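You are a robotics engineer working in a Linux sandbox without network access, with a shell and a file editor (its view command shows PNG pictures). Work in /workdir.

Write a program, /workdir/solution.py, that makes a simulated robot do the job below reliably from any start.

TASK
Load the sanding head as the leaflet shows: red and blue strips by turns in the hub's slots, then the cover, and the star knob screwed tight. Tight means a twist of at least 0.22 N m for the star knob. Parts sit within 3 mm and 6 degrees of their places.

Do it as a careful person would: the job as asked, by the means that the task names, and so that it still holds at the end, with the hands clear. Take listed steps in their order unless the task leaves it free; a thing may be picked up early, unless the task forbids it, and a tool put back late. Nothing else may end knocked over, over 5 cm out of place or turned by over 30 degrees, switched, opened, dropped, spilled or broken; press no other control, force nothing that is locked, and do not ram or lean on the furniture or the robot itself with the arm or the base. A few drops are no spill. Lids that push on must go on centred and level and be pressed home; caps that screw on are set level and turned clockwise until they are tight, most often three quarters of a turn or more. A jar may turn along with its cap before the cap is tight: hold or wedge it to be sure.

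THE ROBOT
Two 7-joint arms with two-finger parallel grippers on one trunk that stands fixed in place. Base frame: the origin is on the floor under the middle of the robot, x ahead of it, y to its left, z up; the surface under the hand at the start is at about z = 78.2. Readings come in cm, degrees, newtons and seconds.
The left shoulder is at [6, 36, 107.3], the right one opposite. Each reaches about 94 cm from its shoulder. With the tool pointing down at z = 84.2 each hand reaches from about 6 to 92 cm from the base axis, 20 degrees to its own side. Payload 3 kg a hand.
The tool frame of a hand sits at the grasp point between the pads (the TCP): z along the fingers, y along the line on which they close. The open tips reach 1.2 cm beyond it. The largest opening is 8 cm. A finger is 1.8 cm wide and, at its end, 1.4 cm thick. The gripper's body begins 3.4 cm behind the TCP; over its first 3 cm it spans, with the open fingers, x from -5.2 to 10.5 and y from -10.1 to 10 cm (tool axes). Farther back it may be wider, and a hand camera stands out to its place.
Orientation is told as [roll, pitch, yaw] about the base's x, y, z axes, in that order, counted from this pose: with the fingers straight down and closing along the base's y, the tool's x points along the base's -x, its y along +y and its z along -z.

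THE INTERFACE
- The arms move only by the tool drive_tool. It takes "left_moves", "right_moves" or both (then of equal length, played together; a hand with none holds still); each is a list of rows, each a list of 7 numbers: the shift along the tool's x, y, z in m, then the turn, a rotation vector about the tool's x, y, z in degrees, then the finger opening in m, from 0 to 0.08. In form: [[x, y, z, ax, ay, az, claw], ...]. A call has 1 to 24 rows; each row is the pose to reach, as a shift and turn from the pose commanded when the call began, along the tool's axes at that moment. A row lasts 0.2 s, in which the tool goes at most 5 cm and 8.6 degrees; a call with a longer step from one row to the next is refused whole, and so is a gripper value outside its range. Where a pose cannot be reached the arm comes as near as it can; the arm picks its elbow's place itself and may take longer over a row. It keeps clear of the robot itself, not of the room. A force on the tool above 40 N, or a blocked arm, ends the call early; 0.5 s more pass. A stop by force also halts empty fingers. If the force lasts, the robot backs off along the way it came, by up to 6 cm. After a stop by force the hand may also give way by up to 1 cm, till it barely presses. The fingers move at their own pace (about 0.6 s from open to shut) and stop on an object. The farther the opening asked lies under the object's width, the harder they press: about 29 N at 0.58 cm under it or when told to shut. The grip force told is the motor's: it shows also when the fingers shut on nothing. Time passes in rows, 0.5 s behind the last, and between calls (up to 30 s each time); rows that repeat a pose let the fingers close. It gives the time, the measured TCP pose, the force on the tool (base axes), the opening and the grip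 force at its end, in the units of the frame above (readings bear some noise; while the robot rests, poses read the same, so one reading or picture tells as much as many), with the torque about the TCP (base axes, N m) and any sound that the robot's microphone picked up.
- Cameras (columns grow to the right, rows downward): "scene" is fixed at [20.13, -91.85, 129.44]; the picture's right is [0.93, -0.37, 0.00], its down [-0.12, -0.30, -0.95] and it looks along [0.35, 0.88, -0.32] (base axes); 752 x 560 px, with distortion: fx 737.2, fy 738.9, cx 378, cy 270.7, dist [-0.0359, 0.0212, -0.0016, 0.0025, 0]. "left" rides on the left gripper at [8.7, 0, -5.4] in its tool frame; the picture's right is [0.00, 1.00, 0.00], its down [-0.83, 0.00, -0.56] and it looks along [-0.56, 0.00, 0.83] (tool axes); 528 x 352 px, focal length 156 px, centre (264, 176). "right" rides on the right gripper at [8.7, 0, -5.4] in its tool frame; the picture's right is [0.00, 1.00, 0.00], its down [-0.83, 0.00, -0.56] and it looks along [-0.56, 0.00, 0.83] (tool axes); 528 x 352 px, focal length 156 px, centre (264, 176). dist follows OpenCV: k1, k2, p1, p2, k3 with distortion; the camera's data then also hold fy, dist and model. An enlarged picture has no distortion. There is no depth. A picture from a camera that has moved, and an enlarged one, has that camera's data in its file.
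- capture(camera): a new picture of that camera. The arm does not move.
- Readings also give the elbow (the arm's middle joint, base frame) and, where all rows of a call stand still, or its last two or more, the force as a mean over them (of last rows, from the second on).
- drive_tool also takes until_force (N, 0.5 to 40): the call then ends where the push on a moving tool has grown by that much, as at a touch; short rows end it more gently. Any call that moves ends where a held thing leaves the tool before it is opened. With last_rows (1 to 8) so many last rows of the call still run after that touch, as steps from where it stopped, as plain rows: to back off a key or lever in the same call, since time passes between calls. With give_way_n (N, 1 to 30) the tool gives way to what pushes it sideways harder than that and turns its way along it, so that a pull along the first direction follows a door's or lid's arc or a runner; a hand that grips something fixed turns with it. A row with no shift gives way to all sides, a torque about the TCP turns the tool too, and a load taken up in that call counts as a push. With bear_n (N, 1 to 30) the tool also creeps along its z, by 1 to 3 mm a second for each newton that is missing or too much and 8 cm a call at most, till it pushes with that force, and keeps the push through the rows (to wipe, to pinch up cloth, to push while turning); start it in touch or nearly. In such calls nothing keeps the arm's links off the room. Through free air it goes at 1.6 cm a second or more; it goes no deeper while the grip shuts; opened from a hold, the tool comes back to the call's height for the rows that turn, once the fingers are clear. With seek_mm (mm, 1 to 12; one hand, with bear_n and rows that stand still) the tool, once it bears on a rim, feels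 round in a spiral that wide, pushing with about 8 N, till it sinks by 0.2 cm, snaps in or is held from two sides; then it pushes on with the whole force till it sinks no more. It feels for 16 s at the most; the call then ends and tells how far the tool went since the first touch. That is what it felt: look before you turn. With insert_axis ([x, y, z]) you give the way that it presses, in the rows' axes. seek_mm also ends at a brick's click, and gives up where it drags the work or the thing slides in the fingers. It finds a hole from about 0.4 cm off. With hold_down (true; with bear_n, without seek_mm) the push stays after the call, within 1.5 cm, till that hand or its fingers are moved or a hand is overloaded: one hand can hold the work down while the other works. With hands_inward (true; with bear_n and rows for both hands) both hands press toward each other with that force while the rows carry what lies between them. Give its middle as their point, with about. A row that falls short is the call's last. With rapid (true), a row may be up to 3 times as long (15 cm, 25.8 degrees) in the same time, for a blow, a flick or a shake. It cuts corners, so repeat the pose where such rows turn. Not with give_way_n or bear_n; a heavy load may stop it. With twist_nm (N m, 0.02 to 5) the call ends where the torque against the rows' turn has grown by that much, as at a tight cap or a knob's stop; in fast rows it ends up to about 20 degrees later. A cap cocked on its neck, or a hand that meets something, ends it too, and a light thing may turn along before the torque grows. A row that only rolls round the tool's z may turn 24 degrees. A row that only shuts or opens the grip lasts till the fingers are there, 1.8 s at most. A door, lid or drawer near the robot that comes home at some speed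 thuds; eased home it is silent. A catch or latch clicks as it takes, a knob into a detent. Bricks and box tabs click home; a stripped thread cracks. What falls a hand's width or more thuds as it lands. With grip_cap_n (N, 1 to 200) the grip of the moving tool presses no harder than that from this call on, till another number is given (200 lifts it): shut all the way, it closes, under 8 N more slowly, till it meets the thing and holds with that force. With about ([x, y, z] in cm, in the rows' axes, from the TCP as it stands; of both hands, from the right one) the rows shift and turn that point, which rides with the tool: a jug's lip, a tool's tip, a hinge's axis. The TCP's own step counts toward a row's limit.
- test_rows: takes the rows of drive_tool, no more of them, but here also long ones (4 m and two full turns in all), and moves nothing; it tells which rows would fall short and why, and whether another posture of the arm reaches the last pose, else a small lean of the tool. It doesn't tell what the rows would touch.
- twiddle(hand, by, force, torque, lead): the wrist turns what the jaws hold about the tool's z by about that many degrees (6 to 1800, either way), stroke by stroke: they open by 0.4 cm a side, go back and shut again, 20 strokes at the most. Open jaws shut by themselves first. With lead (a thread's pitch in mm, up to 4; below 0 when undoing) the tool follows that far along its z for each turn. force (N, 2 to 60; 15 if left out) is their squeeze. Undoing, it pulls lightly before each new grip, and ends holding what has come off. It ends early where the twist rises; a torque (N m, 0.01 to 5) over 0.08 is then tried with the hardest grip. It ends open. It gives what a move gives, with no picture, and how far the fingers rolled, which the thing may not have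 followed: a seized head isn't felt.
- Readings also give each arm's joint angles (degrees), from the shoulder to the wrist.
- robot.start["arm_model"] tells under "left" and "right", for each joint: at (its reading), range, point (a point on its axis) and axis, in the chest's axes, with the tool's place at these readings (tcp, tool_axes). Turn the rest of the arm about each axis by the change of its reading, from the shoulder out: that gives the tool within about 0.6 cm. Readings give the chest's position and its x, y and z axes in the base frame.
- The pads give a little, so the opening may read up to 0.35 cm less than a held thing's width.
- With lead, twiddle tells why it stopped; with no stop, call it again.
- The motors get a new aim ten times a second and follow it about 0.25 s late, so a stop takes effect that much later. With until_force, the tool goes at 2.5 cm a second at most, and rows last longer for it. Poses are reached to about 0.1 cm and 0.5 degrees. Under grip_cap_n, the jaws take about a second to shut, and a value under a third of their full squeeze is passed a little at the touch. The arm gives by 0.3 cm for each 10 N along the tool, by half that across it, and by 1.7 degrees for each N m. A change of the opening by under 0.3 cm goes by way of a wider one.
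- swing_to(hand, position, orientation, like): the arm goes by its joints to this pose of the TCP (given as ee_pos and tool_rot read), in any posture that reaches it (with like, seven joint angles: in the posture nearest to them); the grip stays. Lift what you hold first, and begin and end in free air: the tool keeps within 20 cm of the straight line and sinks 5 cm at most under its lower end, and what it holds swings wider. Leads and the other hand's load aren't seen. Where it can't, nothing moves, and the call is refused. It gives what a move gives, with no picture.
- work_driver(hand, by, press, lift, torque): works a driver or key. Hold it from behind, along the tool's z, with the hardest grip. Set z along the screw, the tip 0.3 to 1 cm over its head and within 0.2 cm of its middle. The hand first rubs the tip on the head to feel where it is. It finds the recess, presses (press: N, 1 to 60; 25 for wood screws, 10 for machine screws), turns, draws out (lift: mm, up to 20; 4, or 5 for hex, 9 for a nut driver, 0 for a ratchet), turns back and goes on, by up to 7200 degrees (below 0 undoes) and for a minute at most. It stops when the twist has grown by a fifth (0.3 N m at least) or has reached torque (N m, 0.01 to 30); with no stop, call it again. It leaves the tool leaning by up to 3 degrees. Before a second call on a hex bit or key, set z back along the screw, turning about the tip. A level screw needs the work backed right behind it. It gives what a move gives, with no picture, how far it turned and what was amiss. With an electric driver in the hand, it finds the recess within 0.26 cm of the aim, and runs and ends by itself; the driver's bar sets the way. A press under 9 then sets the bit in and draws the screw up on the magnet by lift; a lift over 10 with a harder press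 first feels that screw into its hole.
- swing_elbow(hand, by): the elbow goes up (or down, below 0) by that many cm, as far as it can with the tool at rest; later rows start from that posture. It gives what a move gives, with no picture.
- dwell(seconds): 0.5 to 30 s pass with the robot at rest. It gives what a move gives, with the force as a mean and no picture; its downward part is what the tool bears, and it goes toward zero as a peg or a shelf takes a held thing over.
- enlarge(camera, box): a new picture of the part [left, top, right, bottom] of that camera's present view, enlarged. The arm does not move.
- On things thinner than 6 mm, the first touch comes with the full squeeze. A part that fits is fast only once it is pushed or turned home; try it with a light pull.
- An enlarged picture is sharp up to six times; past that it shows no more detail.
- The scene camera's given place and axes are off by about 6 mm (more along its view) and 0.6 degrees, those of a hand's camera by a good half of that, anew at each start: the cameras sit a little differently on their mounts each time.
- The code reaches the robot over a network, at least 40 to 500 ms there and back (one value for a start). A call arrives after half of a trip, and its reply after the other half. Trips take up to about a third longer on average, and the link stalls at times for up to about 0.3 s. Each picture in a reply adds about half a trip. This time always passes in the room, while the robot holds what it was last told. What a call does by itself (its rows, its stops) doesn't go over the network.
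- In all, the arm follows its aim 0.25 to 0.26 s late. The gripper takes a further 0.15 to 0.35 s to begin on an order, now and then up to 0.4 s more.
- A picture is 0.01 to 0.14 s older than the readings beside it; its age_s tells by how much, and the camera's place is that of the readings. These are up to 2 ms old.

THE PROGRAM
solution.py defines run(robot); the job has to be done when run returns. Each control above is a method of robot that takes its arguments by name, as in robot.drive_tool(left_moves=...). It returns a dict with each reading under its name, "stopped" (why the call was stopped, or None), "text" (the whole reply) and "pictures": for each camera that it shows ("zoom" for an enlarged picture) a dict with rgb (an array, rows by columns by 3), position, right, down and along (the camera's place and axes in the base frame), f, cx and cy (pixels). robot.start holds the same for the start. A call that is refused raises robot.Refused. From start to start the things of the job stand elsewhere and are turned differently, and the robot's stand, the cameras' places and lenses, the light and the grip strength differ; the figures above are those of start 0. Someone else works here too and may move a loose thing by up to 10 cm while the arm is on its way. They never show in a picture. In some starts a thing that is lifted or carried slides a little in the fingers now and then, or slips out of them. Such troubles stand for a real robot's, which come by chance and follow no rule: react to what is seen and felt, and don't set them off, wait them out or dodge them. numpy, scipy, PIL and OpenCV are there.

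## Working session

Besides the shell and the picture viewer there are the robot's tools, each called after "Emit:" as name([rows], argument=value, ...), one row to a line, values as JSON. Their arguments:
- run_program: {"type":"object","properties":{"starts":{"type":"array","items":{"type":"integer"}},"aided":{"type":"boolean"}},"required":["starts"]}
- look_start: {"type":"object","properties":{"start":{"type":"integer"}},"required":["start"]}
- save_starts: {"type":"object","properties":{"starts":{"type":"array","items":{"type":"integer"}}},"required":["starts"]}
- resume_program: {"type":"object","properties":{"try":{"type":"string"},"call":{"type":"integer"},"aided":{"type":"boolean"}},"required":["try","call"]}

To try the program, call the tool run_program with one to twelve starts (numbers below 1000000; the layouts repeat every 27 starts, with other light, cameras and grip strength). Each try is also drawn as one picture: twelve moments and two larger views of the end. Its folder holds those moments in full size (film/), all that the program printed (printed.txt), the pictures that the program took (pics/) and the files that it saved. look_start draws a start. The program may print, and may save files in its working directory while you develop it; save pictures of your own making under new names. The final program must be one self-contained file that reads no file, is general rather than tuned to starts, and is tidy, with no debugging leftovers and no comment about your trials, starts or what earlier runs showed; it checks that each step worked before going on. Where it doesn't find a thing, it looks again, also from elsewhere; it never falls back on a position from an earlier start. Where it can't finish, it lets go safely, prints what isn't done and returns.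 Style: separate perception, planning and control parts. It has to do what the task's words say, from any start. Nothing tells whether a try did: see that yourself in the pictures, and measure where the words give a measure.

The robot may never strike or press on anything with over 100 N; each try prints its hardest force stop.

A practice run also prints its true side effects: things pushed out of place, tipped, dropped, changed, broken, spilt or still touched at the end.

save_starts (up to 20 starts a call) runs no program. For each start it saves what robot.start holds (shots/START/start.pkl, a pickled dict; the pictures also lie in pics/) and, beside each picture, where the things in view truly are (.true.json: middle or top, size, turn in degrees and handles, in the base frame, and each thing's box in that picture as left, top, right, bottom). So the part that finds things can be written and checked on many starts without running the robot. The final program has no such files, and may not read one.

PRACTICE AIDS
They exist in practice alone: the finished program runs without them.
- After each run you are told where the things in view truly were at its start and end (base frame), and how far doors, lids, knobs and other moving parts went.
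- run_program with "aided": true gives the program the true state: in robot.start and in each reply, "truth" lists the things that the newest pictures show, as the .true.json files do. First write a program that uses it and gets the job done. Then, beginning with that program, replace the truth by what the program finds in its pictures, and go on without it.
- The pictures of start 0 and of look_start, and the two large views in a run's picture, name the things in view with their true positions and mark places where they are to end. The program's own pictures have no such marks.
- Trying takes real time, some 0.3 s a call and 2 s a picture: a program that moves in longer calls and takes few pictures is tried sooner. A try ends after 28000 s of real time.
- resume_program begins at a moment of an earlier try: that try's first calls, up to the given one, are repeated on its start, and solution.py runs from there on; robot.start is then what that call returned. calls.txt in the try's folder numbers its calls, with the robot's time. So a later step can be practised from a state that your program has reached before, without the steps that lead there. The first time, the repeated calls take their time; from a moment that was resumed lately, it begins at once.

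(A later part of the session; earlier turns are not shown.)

View /workdir/m.png

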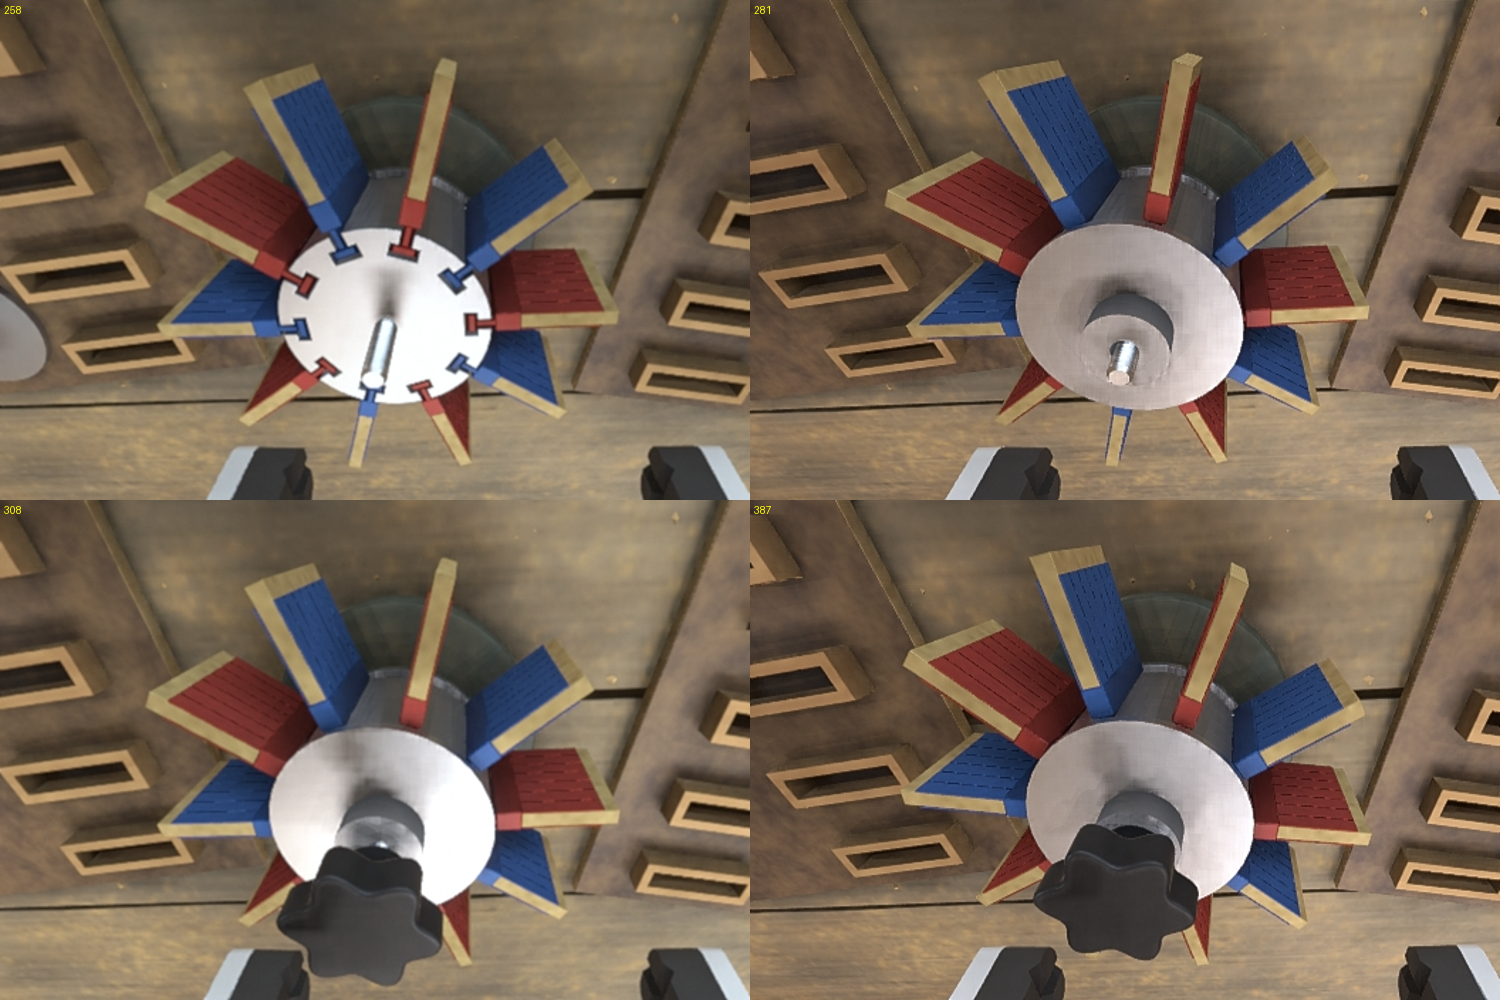

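Emit:
run_program(starts=[116,117,118,119,120,121,122,123])

```text
start 116: the program ran to its end; ended at 1101 s after 448 calls; force stops 0; side effects: none; picture: runs/038_start116/film.png
truly, at the start (base frame, cm): red sanding strip middle [57.6, 16.6, 81.6], turned -95.0 degrees; blue sanding strip middle [62.2, 16.1, 81.6], turned -95.0 degrees; red sanding strip middle [71.3, 15.3, 81.6], turned -95.0 degrees; blue sanding strip middle [66.7, 15.7, 81.6], turned -95.0 degrees; red sanding strip middle [62.4, -17.9, 81.6], turned -85.0 degrees; blue sanding strip middle [75.9, 14.8, 81.6], turned -95.0 degrees; red sanding strip middle [67.0, -17.5, 81.6], turned -85.0 degrees; blue sanding strip middle [57.8, -18.4, 81.6], turned -85.0 degrees; red sanding strip middle [71.6, -17.1, 81.6], turned -85.0 degrees; blue sanding strip middle [76.1, -16.6, 81.6], turned -85.0 degrees; hub cover middle [61.4, 28.7, 79.9], turned -27.0 degrees; star knob middle [65.4, -30.3, 80.4], turned 1.0 degrees; parts board middle [67.2, 20.2, 79.3], turned -95.0 degrees; rough wooden holder middle [63.5, 42.0, 81.4], turned -160.0 degrees; rough wooden holder middle [72.0, 44.0, 81.4], turned -162.0 degrees; parts board middle [67.4, -22.0, 79.3], turned -85.0 degrees
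truly, at the end (base frame, cm): red sanding strip middle [64.4, 4.3, 84.2], turned 125.0 degrees; blue sanding strip middle [62.5, 1.7, 84.2], turned 161.0 degrees; red sanding strip middle [70.6, 4.2, 84.2], turned 53.0 degrees; blue sanding strip middle [64.3, -4.3, 84.2], turned -127.0 degrees; red sanding strip middle [62.4, -1.6, 84.2], turned -163.0 degrees; blue sanding strip middle [72.5, 1.5, 84.2], turned 17.0 degrees; red sanding strip middle [67.4, -5.3, 84.2], turned -91.0 degrees; blue sanding strip middle [67.6, 5.3, 84.2], turned 89.0 degrees; red sanding strip middle [72.5, -1.7, 84.2], turned -19.0 degrees; blue sanding strip middle [70.5, -4.4, 84.2], turned -55.0 degrees; hub cover middle [67.4, 0.0, 87.6], turned -30.0 degrees; star knob middle [67.5, 0.0, 89.7], turned -21.0 degrees; rough wooden holder middle [63.5, 42.0, 81.4], turned -160.0 degrees; speed dial middle [68.9, -46.8, 80.7], turned to 90.0 degrees (shut 0.0, open 180.0); rough wooden holder middle [70.0, 59.0, 81.4], turned -110.0 degrees; rough wooden holder middle [72.0, 44.0, 81.4], turned -162.0 degrees
truly, parts that move: grinder switch slides from 0 (shut) to 12 (open) mm: -0 at the start, -0 to -0 on the way, -0 at the end; speed dial turns from 0 (shut) to 180 (open) degrees: 90 at the start, 90 to 90 on the way, 90 at the end
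Setback: the blue strip slipped out of the fingers.
Setback: the blue strip slipped out of the fingers.
Setback: the blue strip slipped out of the fingers.
Setback: the fingers did not close on the blue strip.
Done: all parts are home, and the star knob is tightened to 0.67 N m.

start 117: the program ran to its end; ended at 781 s after 335 calls; force stops 0; side effects: none; picture: runs/038_start117/film.png
truly, at the start (base frame, cm): red sanding strip middle [59.1, 19.9, 81.6], turned -92.0 degrees; blue sanding strip middle [63.7, 19.8, 81.6], turned -92.0 degrees; red sanding strip middle [72.9, 19.4, 81.6], turned -92.0 degrees; blue sanding strip middle [68.3, 19.6, 81.6], turned -92.0 degrees; red sanding strip middle [61.1, -13.4, 81.6], turned -73.0 degrees; blue sanding strip middle [77.5, 19.2, 81.6], turned -92.0 degrees; red sanding strip middle [65.5, -12.0, 81.6], turned -73.0 degrees; blue sanding strip middle [56.7, -14.7, 81.6], turned -73.0 degrees; red sanding strip middle [69.9, -10.6, 81.6], turned -73.0 degrees; blue sanding strip middle [74.3, -9.3, 81.6], turned -73.0 degrees; hub cover middle [62.4, 30.0, 79.9], turned 43.0 degrees; star knob middle [64.7, -20.0, 80.4], turned -115.0 degrees; parts board middle [66.8, -16.3, 79.3], turned -73.0 degrees; parts board middle [68.5, 24.1, 79.3], turned -92.0 degrees; slotted hub middle [67.5, 5.0, 83.8], turned -90.0 degrees; rough wooden holder middle [63.5, 47.0, 81.4], turned -160.0 degrees
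truly, at the end (base frame, cm): red sanding strip middle [70.7, 9.2, 84.2], turned 53.0 degrees; blue sanding strip middle [62.5, 6.7, 84.2], turned 161.0 degrees; red sanding strip middle [72.5, 3.3, 84.2], turned -19.0 degrees; blue sanding strip middle [72.5, 6.6, 84.2], turned 17.0 degrees; red sanding strip middle [62.4, 3.4, 84.2], turned -163.0 degrees; blue sanding strip middle [67.5, 10.3, 84.2], turned 89.0 degrees; red sanding strip middle [64.4, 9.3, 84.2], turned 125.0 degrees; blue sanding strip middle [64.3, 0.7, 84.2], turned -127.0 degrees; red sanding strip middle [67.4, -0.3, 84.2], turned -91.0 degrees; blue sanding strip middle [70.5, 0.6, 84.2], turned -55.0 degrees; hub cover middle [67.4, 4.9, 87.6], turned 13.0 degrees; star knob middle [67.5, 5.0, 89.7], turned -144.0 degrees; rough wooden holder middle [63.5, 47.0, 81.4], turned -160.0 degrees; speed dial middle [68.9, -41.8, 80.7], turned to 90.0 degrees (shut 0.0, open 180.0); rough wooden holder middle [72.0, 49.0, 81.4], turned -162.0 degrees; rough wooden holder middle [70.0, 64.0, 81.4], turned -110.0 degrees
truly, parts that move: grinder switch slides from 0 (shut) to 12 (open) mm: -0 at the start, -0 to -0 on the way, -0 at the end; speed dial turns from 0 (shut) to 180 (open) degrees: 90 at the start, 90 to 90 on the way, 90 at the end
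Done: all parts are home, and the star knob is tightened to 0.72 N m.

start 118: the program ran to its end; ended at 584 s after 238 calls; force stops 0; side effects: none; picture: runs/038_start118/film.png
truly, at the start (base frame, cm): red sanding strip middle [60.5, 9.4, 81.6], turned -92.0 degrees; blue sanding strip middle [65.1, 9.3, 81.6], turned -92.0 degrees; red sanding strip middle [74.3, 9.0, 81.6], turned -92.0 degrees; blue sanding strip middle [69.7, 9.2, 81.6], turned -92.0 degrees; red sanding strip middle [65.4, -21.5, 81.6], turned -91.0 degrees; blue sanding strip middle [78.9, 8.9, 81.6], turned -92.0 degrees; red sanding strip middle [70.0, -21.6, 81.6], turned -91.0 degrees; blue sanding strip middle [60.8, -21.5, 81.6], turned -91.0 degrees; red sanding strip middle [74.6, -21.7, 81.6], turned -91.0 degrees; blue sanding strip middle [79.2, -21.7, 81.6], turned -91.0 degrees; hub cover middle [63.1, 23.3, 79.9], turned 75.0 degrees; star knob middle [72.5, -35.4, 80.4], turned 120.0 degrees; parts board middle [69.9, 13.6, 79.3], turned -92.0 degrees; rough wooden holder middle [63.5, 37.0, 81.4], turned -160.0 degrees; slotted hub middle [67.5, -5.0, 83.8], turned -90.0 degrees; parts board middle [69.9, -26.1, 79.3], turned -91.0 degrees
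truly, at the end (base frame, cm): red sanding strip middle [64.4, -0.7, 84.2], turned 126.0 degrees; blue sanding strip middle [62.5, -3.4, 84.2], turned 162.0 degrees; red sanding strip middle [70.6, -0.7, 84.2], turned 54.0 degrees; blue sanding strip middle [72.5, -3.4, 84.2], turned 18.0 degrees; red sanding strip middle [62.5, -6.7, 84.2], turned -162.0 degrees; blue sanding strip middle [67.5, 0.3, 84.3], turned 90.0 degrees; red sanding strip middle [67.5, -10.3, 84.2], turned -90.0 degrees; blue sanding strip middle [64.4, -9.3, 84.3], turned -126.0 degrees; red sanding strip middle [72.5, -6.6, 84.2], turned -18.0 degrees; blue sanding strip middle [79.3, -21.8, 81.6], turned -91.0 degrees; hub cover middle [63.0, 23.3, 79.9], turned 75.0 degrees; star knob middle [72.5, -35.4, 80.4], turned 120.0 degrees; rough wooden holder middle [63.5, 37.0, 81.4], turned -160.0 degrees; speed dial middle [68.9, -51.8, 80.7], turned to 90.0 degrees (shut 0.0, open 180.0); rough wooden holder middle [70.0, 54.0, 81.4], turned -110.0 degrees; rough wooden holder middle [72.0, 39.0, 81.4], turned -162.0 degrees
truly, parts that move: grinder switch slides from 0 (shut) to 12 (open) mm: -0 at the start, -0 to -0 on the way, -0 at the end; speed dial turns from 0 (shut) to 180 (open) degrees: 90 at the start, 90 to 90 on the way, 90 at the end; sanding pad turns from 0 (shut) to 360 (open) degrees: -0 at the start, -0 to -0 on the way, -0 at the end
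Giving up: no way was found to go on.
Not done: blue strip in slot 2, cover, star knob.

start 119: the program ran to its end; ended at 894 s after 326 calls; force stops 0; side effects: none; picture: runs/038_start119/film.png
truly, at the start (base frame, cm): red sanding strip middle [57.4, 10.2, 81.6], turned -88.0 degrees; blue sanding strip middle [62.0, 10.4, 81.6], turned -88.0 degrees; red sanding strip middle [71.1, 10.8, 81.6], turned -88.0 degrees; blue sanding strip middle [66.6, 10.6, 81.6], turned -88.0 degrees; red sanding strip middle [62.3, -20.3, 81.6], turned -90.0 degrees; blue sanding strip middle [75.7, 11.0, 81.6], turned -88.0 degrees; red sanding strip middle [66.9, -20.3, 81.6], turned -90.0 degrees; blue sanding strip middle [57.7, -20.2, 81.6], turned -90.0 degrees; red sanding strip middle [71.5, -20.3, 81.6], turned -90.0 degrees; blue sanding strip middle [76.1, -20.3, 81.6], turned -90.0 degrees; hub cover middle [64.6, 24.3, 79.9], turned 77.0 degrees; star knob middle [69.2, -30.8, 80.4], turned -34.0 degrees; parts board middle [66.4, 15.1, 79.3], turned -88.0 degrees; rough wooden holder middle [63.5, 37.0, 81.4], turned -160.0 degrees; parts board middle [66.9, -24.8, 79.3], turned -90.0 degrees; rough wooden holder middle [72.0, 39.0, 81.4], turned -162.0 degrees
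truly, at the end (base frame, cm): red sanding strip middle [64.4, -1.1, 84.2], turned 124.0 degrees; blue sanding strip middle [70.4, -9.9, 84.2], turned -56.0 degrees; red sanding strip middle [70.7, -1.3, 84.2], turned 52.0 degrees; blue sanding strip middle [62.5, -3.7, 84.2], turned 160.0 degrees; red sanding strip middle [62.4, -7.0, 84.2], turned -164.0 degrees; blue sanding strip middle [72.5, -4.0, 84.2], turned 16.0 degrees; red sanding strip middle [67.3, -10.8, 84.2], turned -92.0 degrees; blue sanding strip middle [64.2, -9.7, 84.2], turned -128.0 degrees; red sanding strip middle [72.4, -7.3, 84.2], turned -20.0 degrees; blue sanding strip middle [67.6, -0.2, 84.2], turned 88.0 degrees; hub cover middle [67.4, -5.5, 87.6], turned 75.0 degrees; star knob middle [67.4, -5.5, 89.7], turned -18.0 degrees; rough wooden holder middle [63.5, 37.0, 81.4], turned -160.0 degrees; speed dial middle [68.9, -51.8, 80.7], turned to 90.0 degrees (shut 0.0, open 180.0); rough wooden holder middle [70.0, 54.0, 81.4], turned -110.0 degrees; rough wooden holder middle [72.0, 39.0, 81.4], turned -162.0 degrees
truly, parts that move: grinder switch slides from 0 (shut) to 12 (open) mm: -0 at the start, -0 to -0 on the way, -0 at the end; speed dial turns from 0 (shut) to 180 (open) degrees: 90 at the start, 90 to 90 on the way, 90 at the end
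Done: all parts are home, and the star knob is tightened to 0.51 N m.

start 120: the program ran to its end; ended at 848 s after 348 calls; force stops 0; side effects: none; picture: runs/038_start120/film.png
truly, at the start (base frame, cm): red sanding strip middle [60.9, 25.2, 81.6], turned -90.0 degrees; blue sanding strip middle [65.5, 25.3, 81.6], turned -90.0 degrees; red sanding strip middle [74.7, 25.3, 81.6], turned -90.0 degrees; blue sanding strip middle [70.1, 25.3, 81.6], turned -90.0 degrees; red sanding strip middle [61.9, -6.0, 81.6], turned -92.0 degrees; blue sanding strip middle [79.3, 25.3, 81.6], turned -90.0 degrees; red sanding strip middle [66.5, -6.2, 81.6], turned -92.0 degrees; blue sanding strip middle [57.3, -5.8, 81.6], turned -92.0 degrees; red sanding strip middle [71.0, -6.4, 81.6], turned -92.0 degrees; blue sanding strip middle [75.6, -6.6, 81.6], turned -92.0 degrees; hub cover middle [72.0, 38.2, 79.9], turned -53.0 degrees; star knob middle [59.1, -18.0, 80.4], turned -48.0 degrees; parts board middle [66.3, -10.7, 79.3], turned -92.0 degrees; grinder switch middle [79.8, -34.6, 85.0], slid to -0.0 (shut 0.0, open 1.2); angle grinder middle [76.4, -33.7, 81.6], turned -4.0 degrees; rough wooden holder middle [87.5, -13.1, 84.1], turned -82.0 degrees
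truly, at the end (base frame, cm): red sanding strip middle [70.8, 14.2, 84.2], turned 53.0 degrees; blue sanding strip middle [62.5, 11.7, 84.2], turned 161.0 degrees; red sanding strip middle [64.5, 14.3, 84.2], turned 125.0 degrees; blue sanding strip middle [72.6, 11.5, 84.2], turned 17.0 degrees; red sanding strip middle [62.5, 8.4, 84.2], turned -163.0 degrees; blue sanding strip middle [67.7, 15.3, 84.2], turned 89.0 degrees; red sanding strip middle [72.6, 8.3, 84.2], turned -19.0 degrees; blue sanding strip middle [64.4, 5.7, 84.2], turned -127.0 degrees; red sanding strip middle [67.5, 4.7, 84.2], turned -91.0 degrees; blue sanding strip middle [70.6, 5.7, 84.2], turned -55.0 degrees; hub cover middle [67.6, 9.9, 87.6], turned -82.0 degrees; star knob middle [67.6, 10.0, 89.7], turned -130.0 degrees; rough wooden holder middle [63.5, 52.0, 81.4], turned -160.0 degrees; rough wooden holder middle [72.0, 54.0, 81.4], turned -162.0 degrees; speed dial middle [68.9, -36.8, 80.7], turned to 90.0 degrees (shut 0.0, open 180.0); rough wooden holder middle [70.0, 69.0, 81.4], turned -110.0 degrees
truly, parts that move: grinder switch slides from 0 (shut) to 12 (open) mm: -0 at the start, -0 to -0 on the way, -0 at the end; speed dial turns from 0 (shut) to 180 (open) degrees: 90 at the start, 90 to 90 on the way, 90 at the end
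Setback: the red strip slipped out of the fingers.
Done: all parts are home, and the star knob is tightened to 0.86 N m.

start 121: the program ran to its end; ended at 976 s after 343 calls; force stops 0; side effects: none; picture: runs/038_start121/film.png
truly, at the start (base frame, cm): red sanding strip middle [58.4, 14.4, 81.6], turned -92.0 degrees; blue sanding strip middle [63.0, 14.2, 81.6], turned -92.0 degrees; red sanding strip middle [72.2, 13.9, 81.6], turned -92.0 degrees; blue sanding strip middle [67.6, 14.0, 81.6], turned -92.0 degrees; red sanding strip middle [61.6, -15.5, 81.6], turned -85.0 degrees; blue sanding strip middle [76.8, 13.7, 81.6], turned -92.0 degrees; red sanding strip middle [66.2, -15.1, 81.6], turned -85.0 degrees; blue sanding strip middle [57.1, -15.9, 81.6], turned -85.0 degrees; red sanding strip middle [70.8, -14.6, 81.6], turned -85.0 degrees; blue sanding strip middle [75.4, -14.2, 81.6], turned -85.0 degrees; hub cover middle [61.3, 25.3, 79.9], turned 139.0 degrees; star knob middle [64.1, -32.3, 79.7], turned -163.0 degrees; parts board middle [67.8, 18.5, 79.3], turned -92.0 degrees; parts board middle [66.6, -19.5, 79.3], turned -85.0 degrees; rough wooden holder middle [63.5, 42.0, 81.4], turned -160.0 degrees; rough wooden holder middle [72.0, 44.0, 81.4], turned -162.0 degrees
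truly, at the end (base frame, cm): red sanding strip middle [65.8, 6.1, 84.2], turned 116.0 degrees; blue sanding strip middle [63.5, 3.8, 84.2], turned 152.0 degrees; red sanding strip middle [72.0, 5.0, 84.2], turned 44.0 degrees; blue sanding strip middle [73.4, 2.1, 84.2], turned 8.0 degrees; red sanding strip middle [62.9, 0.6, 84.2], turned -172.0 degrees; blue sanding strip middle [69.1, 6.6, 84.2], turned 80.0 degrees; red sanding strip middle [67.2, -3.9, 84.2], turned -100.0 degrees; blue sanding strip middle [64.4, -2.3, 84.2], turned -136.0 degrees; red sanding strip middle [72.8, -1.1, 84.2], turned -28.0 degrees; blue sanding strip middle [70.5, -3.4, 84.2], turned -64.0 degrees; hub cover middle [68.1, 1.3, 87.6], turned 128.0 degrees; star knob middle [68.2, 1.4, 89.7], turned -64.0 degrees; rough wooden holder middle [63.5, 42.0, 81.4], turned -160.0 degrees; speed dial middle [68.9, -46.8, 80.7], turned to 90.0 degrees (shut 0.0, open 180.0); rough wooden holder middle [70.0, 59.0, 81.4], turned -110.0 degrees; rough wooden holder middle [72.0, 44.0, 81.4], turned -162.0 degrees
truly, parts that move: speed dial turns from 0 (shut) to 180 (open) degrees: 90 at the start, 90 to 90 on the way, 90 at the end; grinder switch slides from 0 (shut) to 12 (open) mm: -0 at the start, -0 to -0 on the way, -0 at the end
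Done: all parts are home, and the star knob is tightened to 0.71 N m.

start 122: the program ran to its end; ended at 876 s after 369 calls; force stops 0; side effects: none; picture: runs/038_start122/film.png
truly, at the start (base frame, cm): red sanding strip middle [67.0, 25.9, 81.6], turned -91.0 degrees; blue sanding strip middle [71.6, 25.8, 81.6], turned -91.0 degrees; red sanding strip middle [80.8, 25.6, 81.6], turned -91.0 degrees; blue sanding strip middle [76.2, 25.7, 81.6], turned -91.0 degrees; red sanding strip middle [69.9, -5.5, 81.6], turned -90.0 degrees; blue sanding strip middle [85.4, 25.5, 81.6], turned -91.0 degrees; red sanding strip middle [74.5, -5.5, 81.6], turned -90.0 degrees; blue sanding strip middle [65.3, -5.5, 81.6], turned -90.0 degrees; red sanding strip middle [79.1, -5.5, 81.6], turned -90.0 degrees; blue sanding strip middle [83.7, -5.5, 81.6], turned -90.0 degrees; hub cover middle [79.1, 35.9, 79.9], turned 22.0 degrees; star knob middle [81.7, -24.7, 79.5], turned -88.0 degrees; parts board middle [74.5, -10.0, 79.3], turned -90.0 degrees; grinder switch middle [84.8, -34.6, 85.0], slid to -0.0 (shut 0.0, open 1.2); angle grinder middle [81.4, -33.8, 81.6], turned -4.0 degrees; rough wooden holder middle [68.5, 52.0, 81.4], turned -160.0 degrees
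truly, at the end (base frame, cm): red sanding strip middle [69.5, 14.2, 84.2], turned 126.0 degrees; blue sanding strip middle [67.5, 11.6, 84.2], turned 162.0 degrees; red sanding strip middle [75.7, 14.2, 84.2], turned 54.0 degrees; blue sanding strip middle [77.6, 11.6, 84.2], turned 18.0 degrees; red sanding strip middle [77.6, 8.3, 84.2], turned -18.0 degrees; blue sanding strip middle [72.6, 15.2, 84.2], turned 90.0 degrees; red sanding strip middle [67.5, 8.3, 84.2], turned -162.0 degrees; blue sanding strip middle [69.5, 5.6, 84.2], turned -126.0 degrees; red sanding strip middle [72.6, 4.6, 84.2], turned -90.0 degrees; blue sanding strip middle [75.7, 5.7, 84.2], turned -54.0 degrees; hub cover middle [72.6, 9.9, 87.6], turned 7.0 degrees; star knob middle [72.6, 9.9, 89.7], turned -20.0 degrees; rough wooden holder middle [68.5, 52.0, 81.4], turned -160.0 degrees; speed dial middle [73.9, -36.8, 80.7], turned to 90.0 degrees (shut 0.0, open 180.0); rough wooden holder middle [77.0, 54.0, 81.4], turned -162.0 degrees; rough wooden holder middle [75.0, 69.0, 81.4], turned -110.0 degrees
truly, parts that move: grinder switch slides from 0 (shut) to 12 (open) mm: -0 at the start, -0 to -0 on the way, -0 at the end; speed dial turns from 0 (shut) to 180 (open) degrees: 90 at the start, 90 to 90 on the way, 90 at the end; sanding pad turns from 0 (shut) to 360 (open) degrees: -0 at the start, -0 to -0 on the way, -0 at the end
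Done: all parts are home, and the star knob is tightened to 0.66 N m.

start 123: the program ran to its end; ended at 903 s after 318 calls; force stops 0; side effects: none; picture: runs/038_start123/film.png
truly, at the start (base frame, cm): red sanding strip middle [61.6, 10.0, 81.6], turned -82.0 degrees; blue sanding strip middle [66.2, 10.6, 81.6], turned -82.0 degrees; red sanding strip middle [75.3, 11.9, 81.6], turned -82.0 degrees; blue sanding strip middle [70.8, 11.3, 81.6], turned -82.0 degrees; red sanding strip middle [63.7, -21.0, 81.6], turned -97.0 degrees; blue sanding strip middle [79.9, 12.5, 81.6], turned -82.0 degrees; red sanding strip middle [68.2, -21.5, 81.6], turned -97.0 degrees; blue sanding strip middle [59.1, -20.4, 81.6], turned -97.0 degrees; red sanding strip middle [72.8, -22.1, 81.6], turned -97.0 degrees; blue sanding strip middle [77.4, -22.7, 81.6], turned -97.0 degrees; hub cover middle [67.6, 23.4, 79.9], turned 22.0 degrees; star knob middle [63.1, -28.8, 80.4], turned -115.0 degrees; parts board middle [70.2, 15.7, 79.3], turned -82.0 degrees; rough wooden holder middle [63.5, 37.0, 81.4], turned -160.0 degrees; slotted hub middle [67.5, -5.0, 83.8], turned -90.0 degrees; rough wooden holder middle [72.0, 39.0, 81.4], turned -162.0 degrees
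truly, at the end (base frame, cm): red sanding strip middle [64.5, -0.6, 84.2], turned 126.0 degrees; blue sanding strip middle [62.5, -3.3, 84.2], turned 162.0 degrees; red sanding strip middle [70.7, -0.7, 84.2], turned 54.0 degrees; blue sanding strip middle [72.6, -3.3, 84.2], turned 18.0 degrees; red sanding strip middle [62.5, -6.6, 84.2], turned -162.0 degrees; blue sanding strip middle [67.6, 0.3, 84.2], turned 90.0 degrees; red sanding strip middle [67.6, -10.3, 84.2], turned -90.0 degrees; blue sanding strip middle [64.4, -9.2, 84.2], turned -126.0 degrees; red sanding strip middle [72.6, -6.6, 84.2], turned -18.0 degrees; blue sanding strip middle [70.7, -9.2, 84.2], turned -54.0 degrees; hub cover middle [67.6, -4.9, 87.6], turned 4.0 degrees; star knob middle [67.6, -5.0, 89.7], turned -138.0 degrees; rough wooden holder middle [63.5, 37.0, 81.4], turned -160.0 degrees; speed dial middle [68.9, -51.8, 80.7], turned to 90.0 degrees (shut 0.0, open 180.0); rough wooden holder middle [70.0, 54.0, 81.4], turned -110.0 degrees; hand brush middle [67.0, 73.0, 82.1], turned -82.0 degrees
truly, parts that move: grinder switch slides from 0 (shut) to 12 (open) mm: -0 at the start, -0 to -0 on the way, -0 at the end; speed dial turns from 0 (shut) to 180 (open) degrees: 90 at the start, 90 to 90 on the way, 90 at the end
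Done: all parts are home, and the star knob is tightened to 0.53 N m.
```

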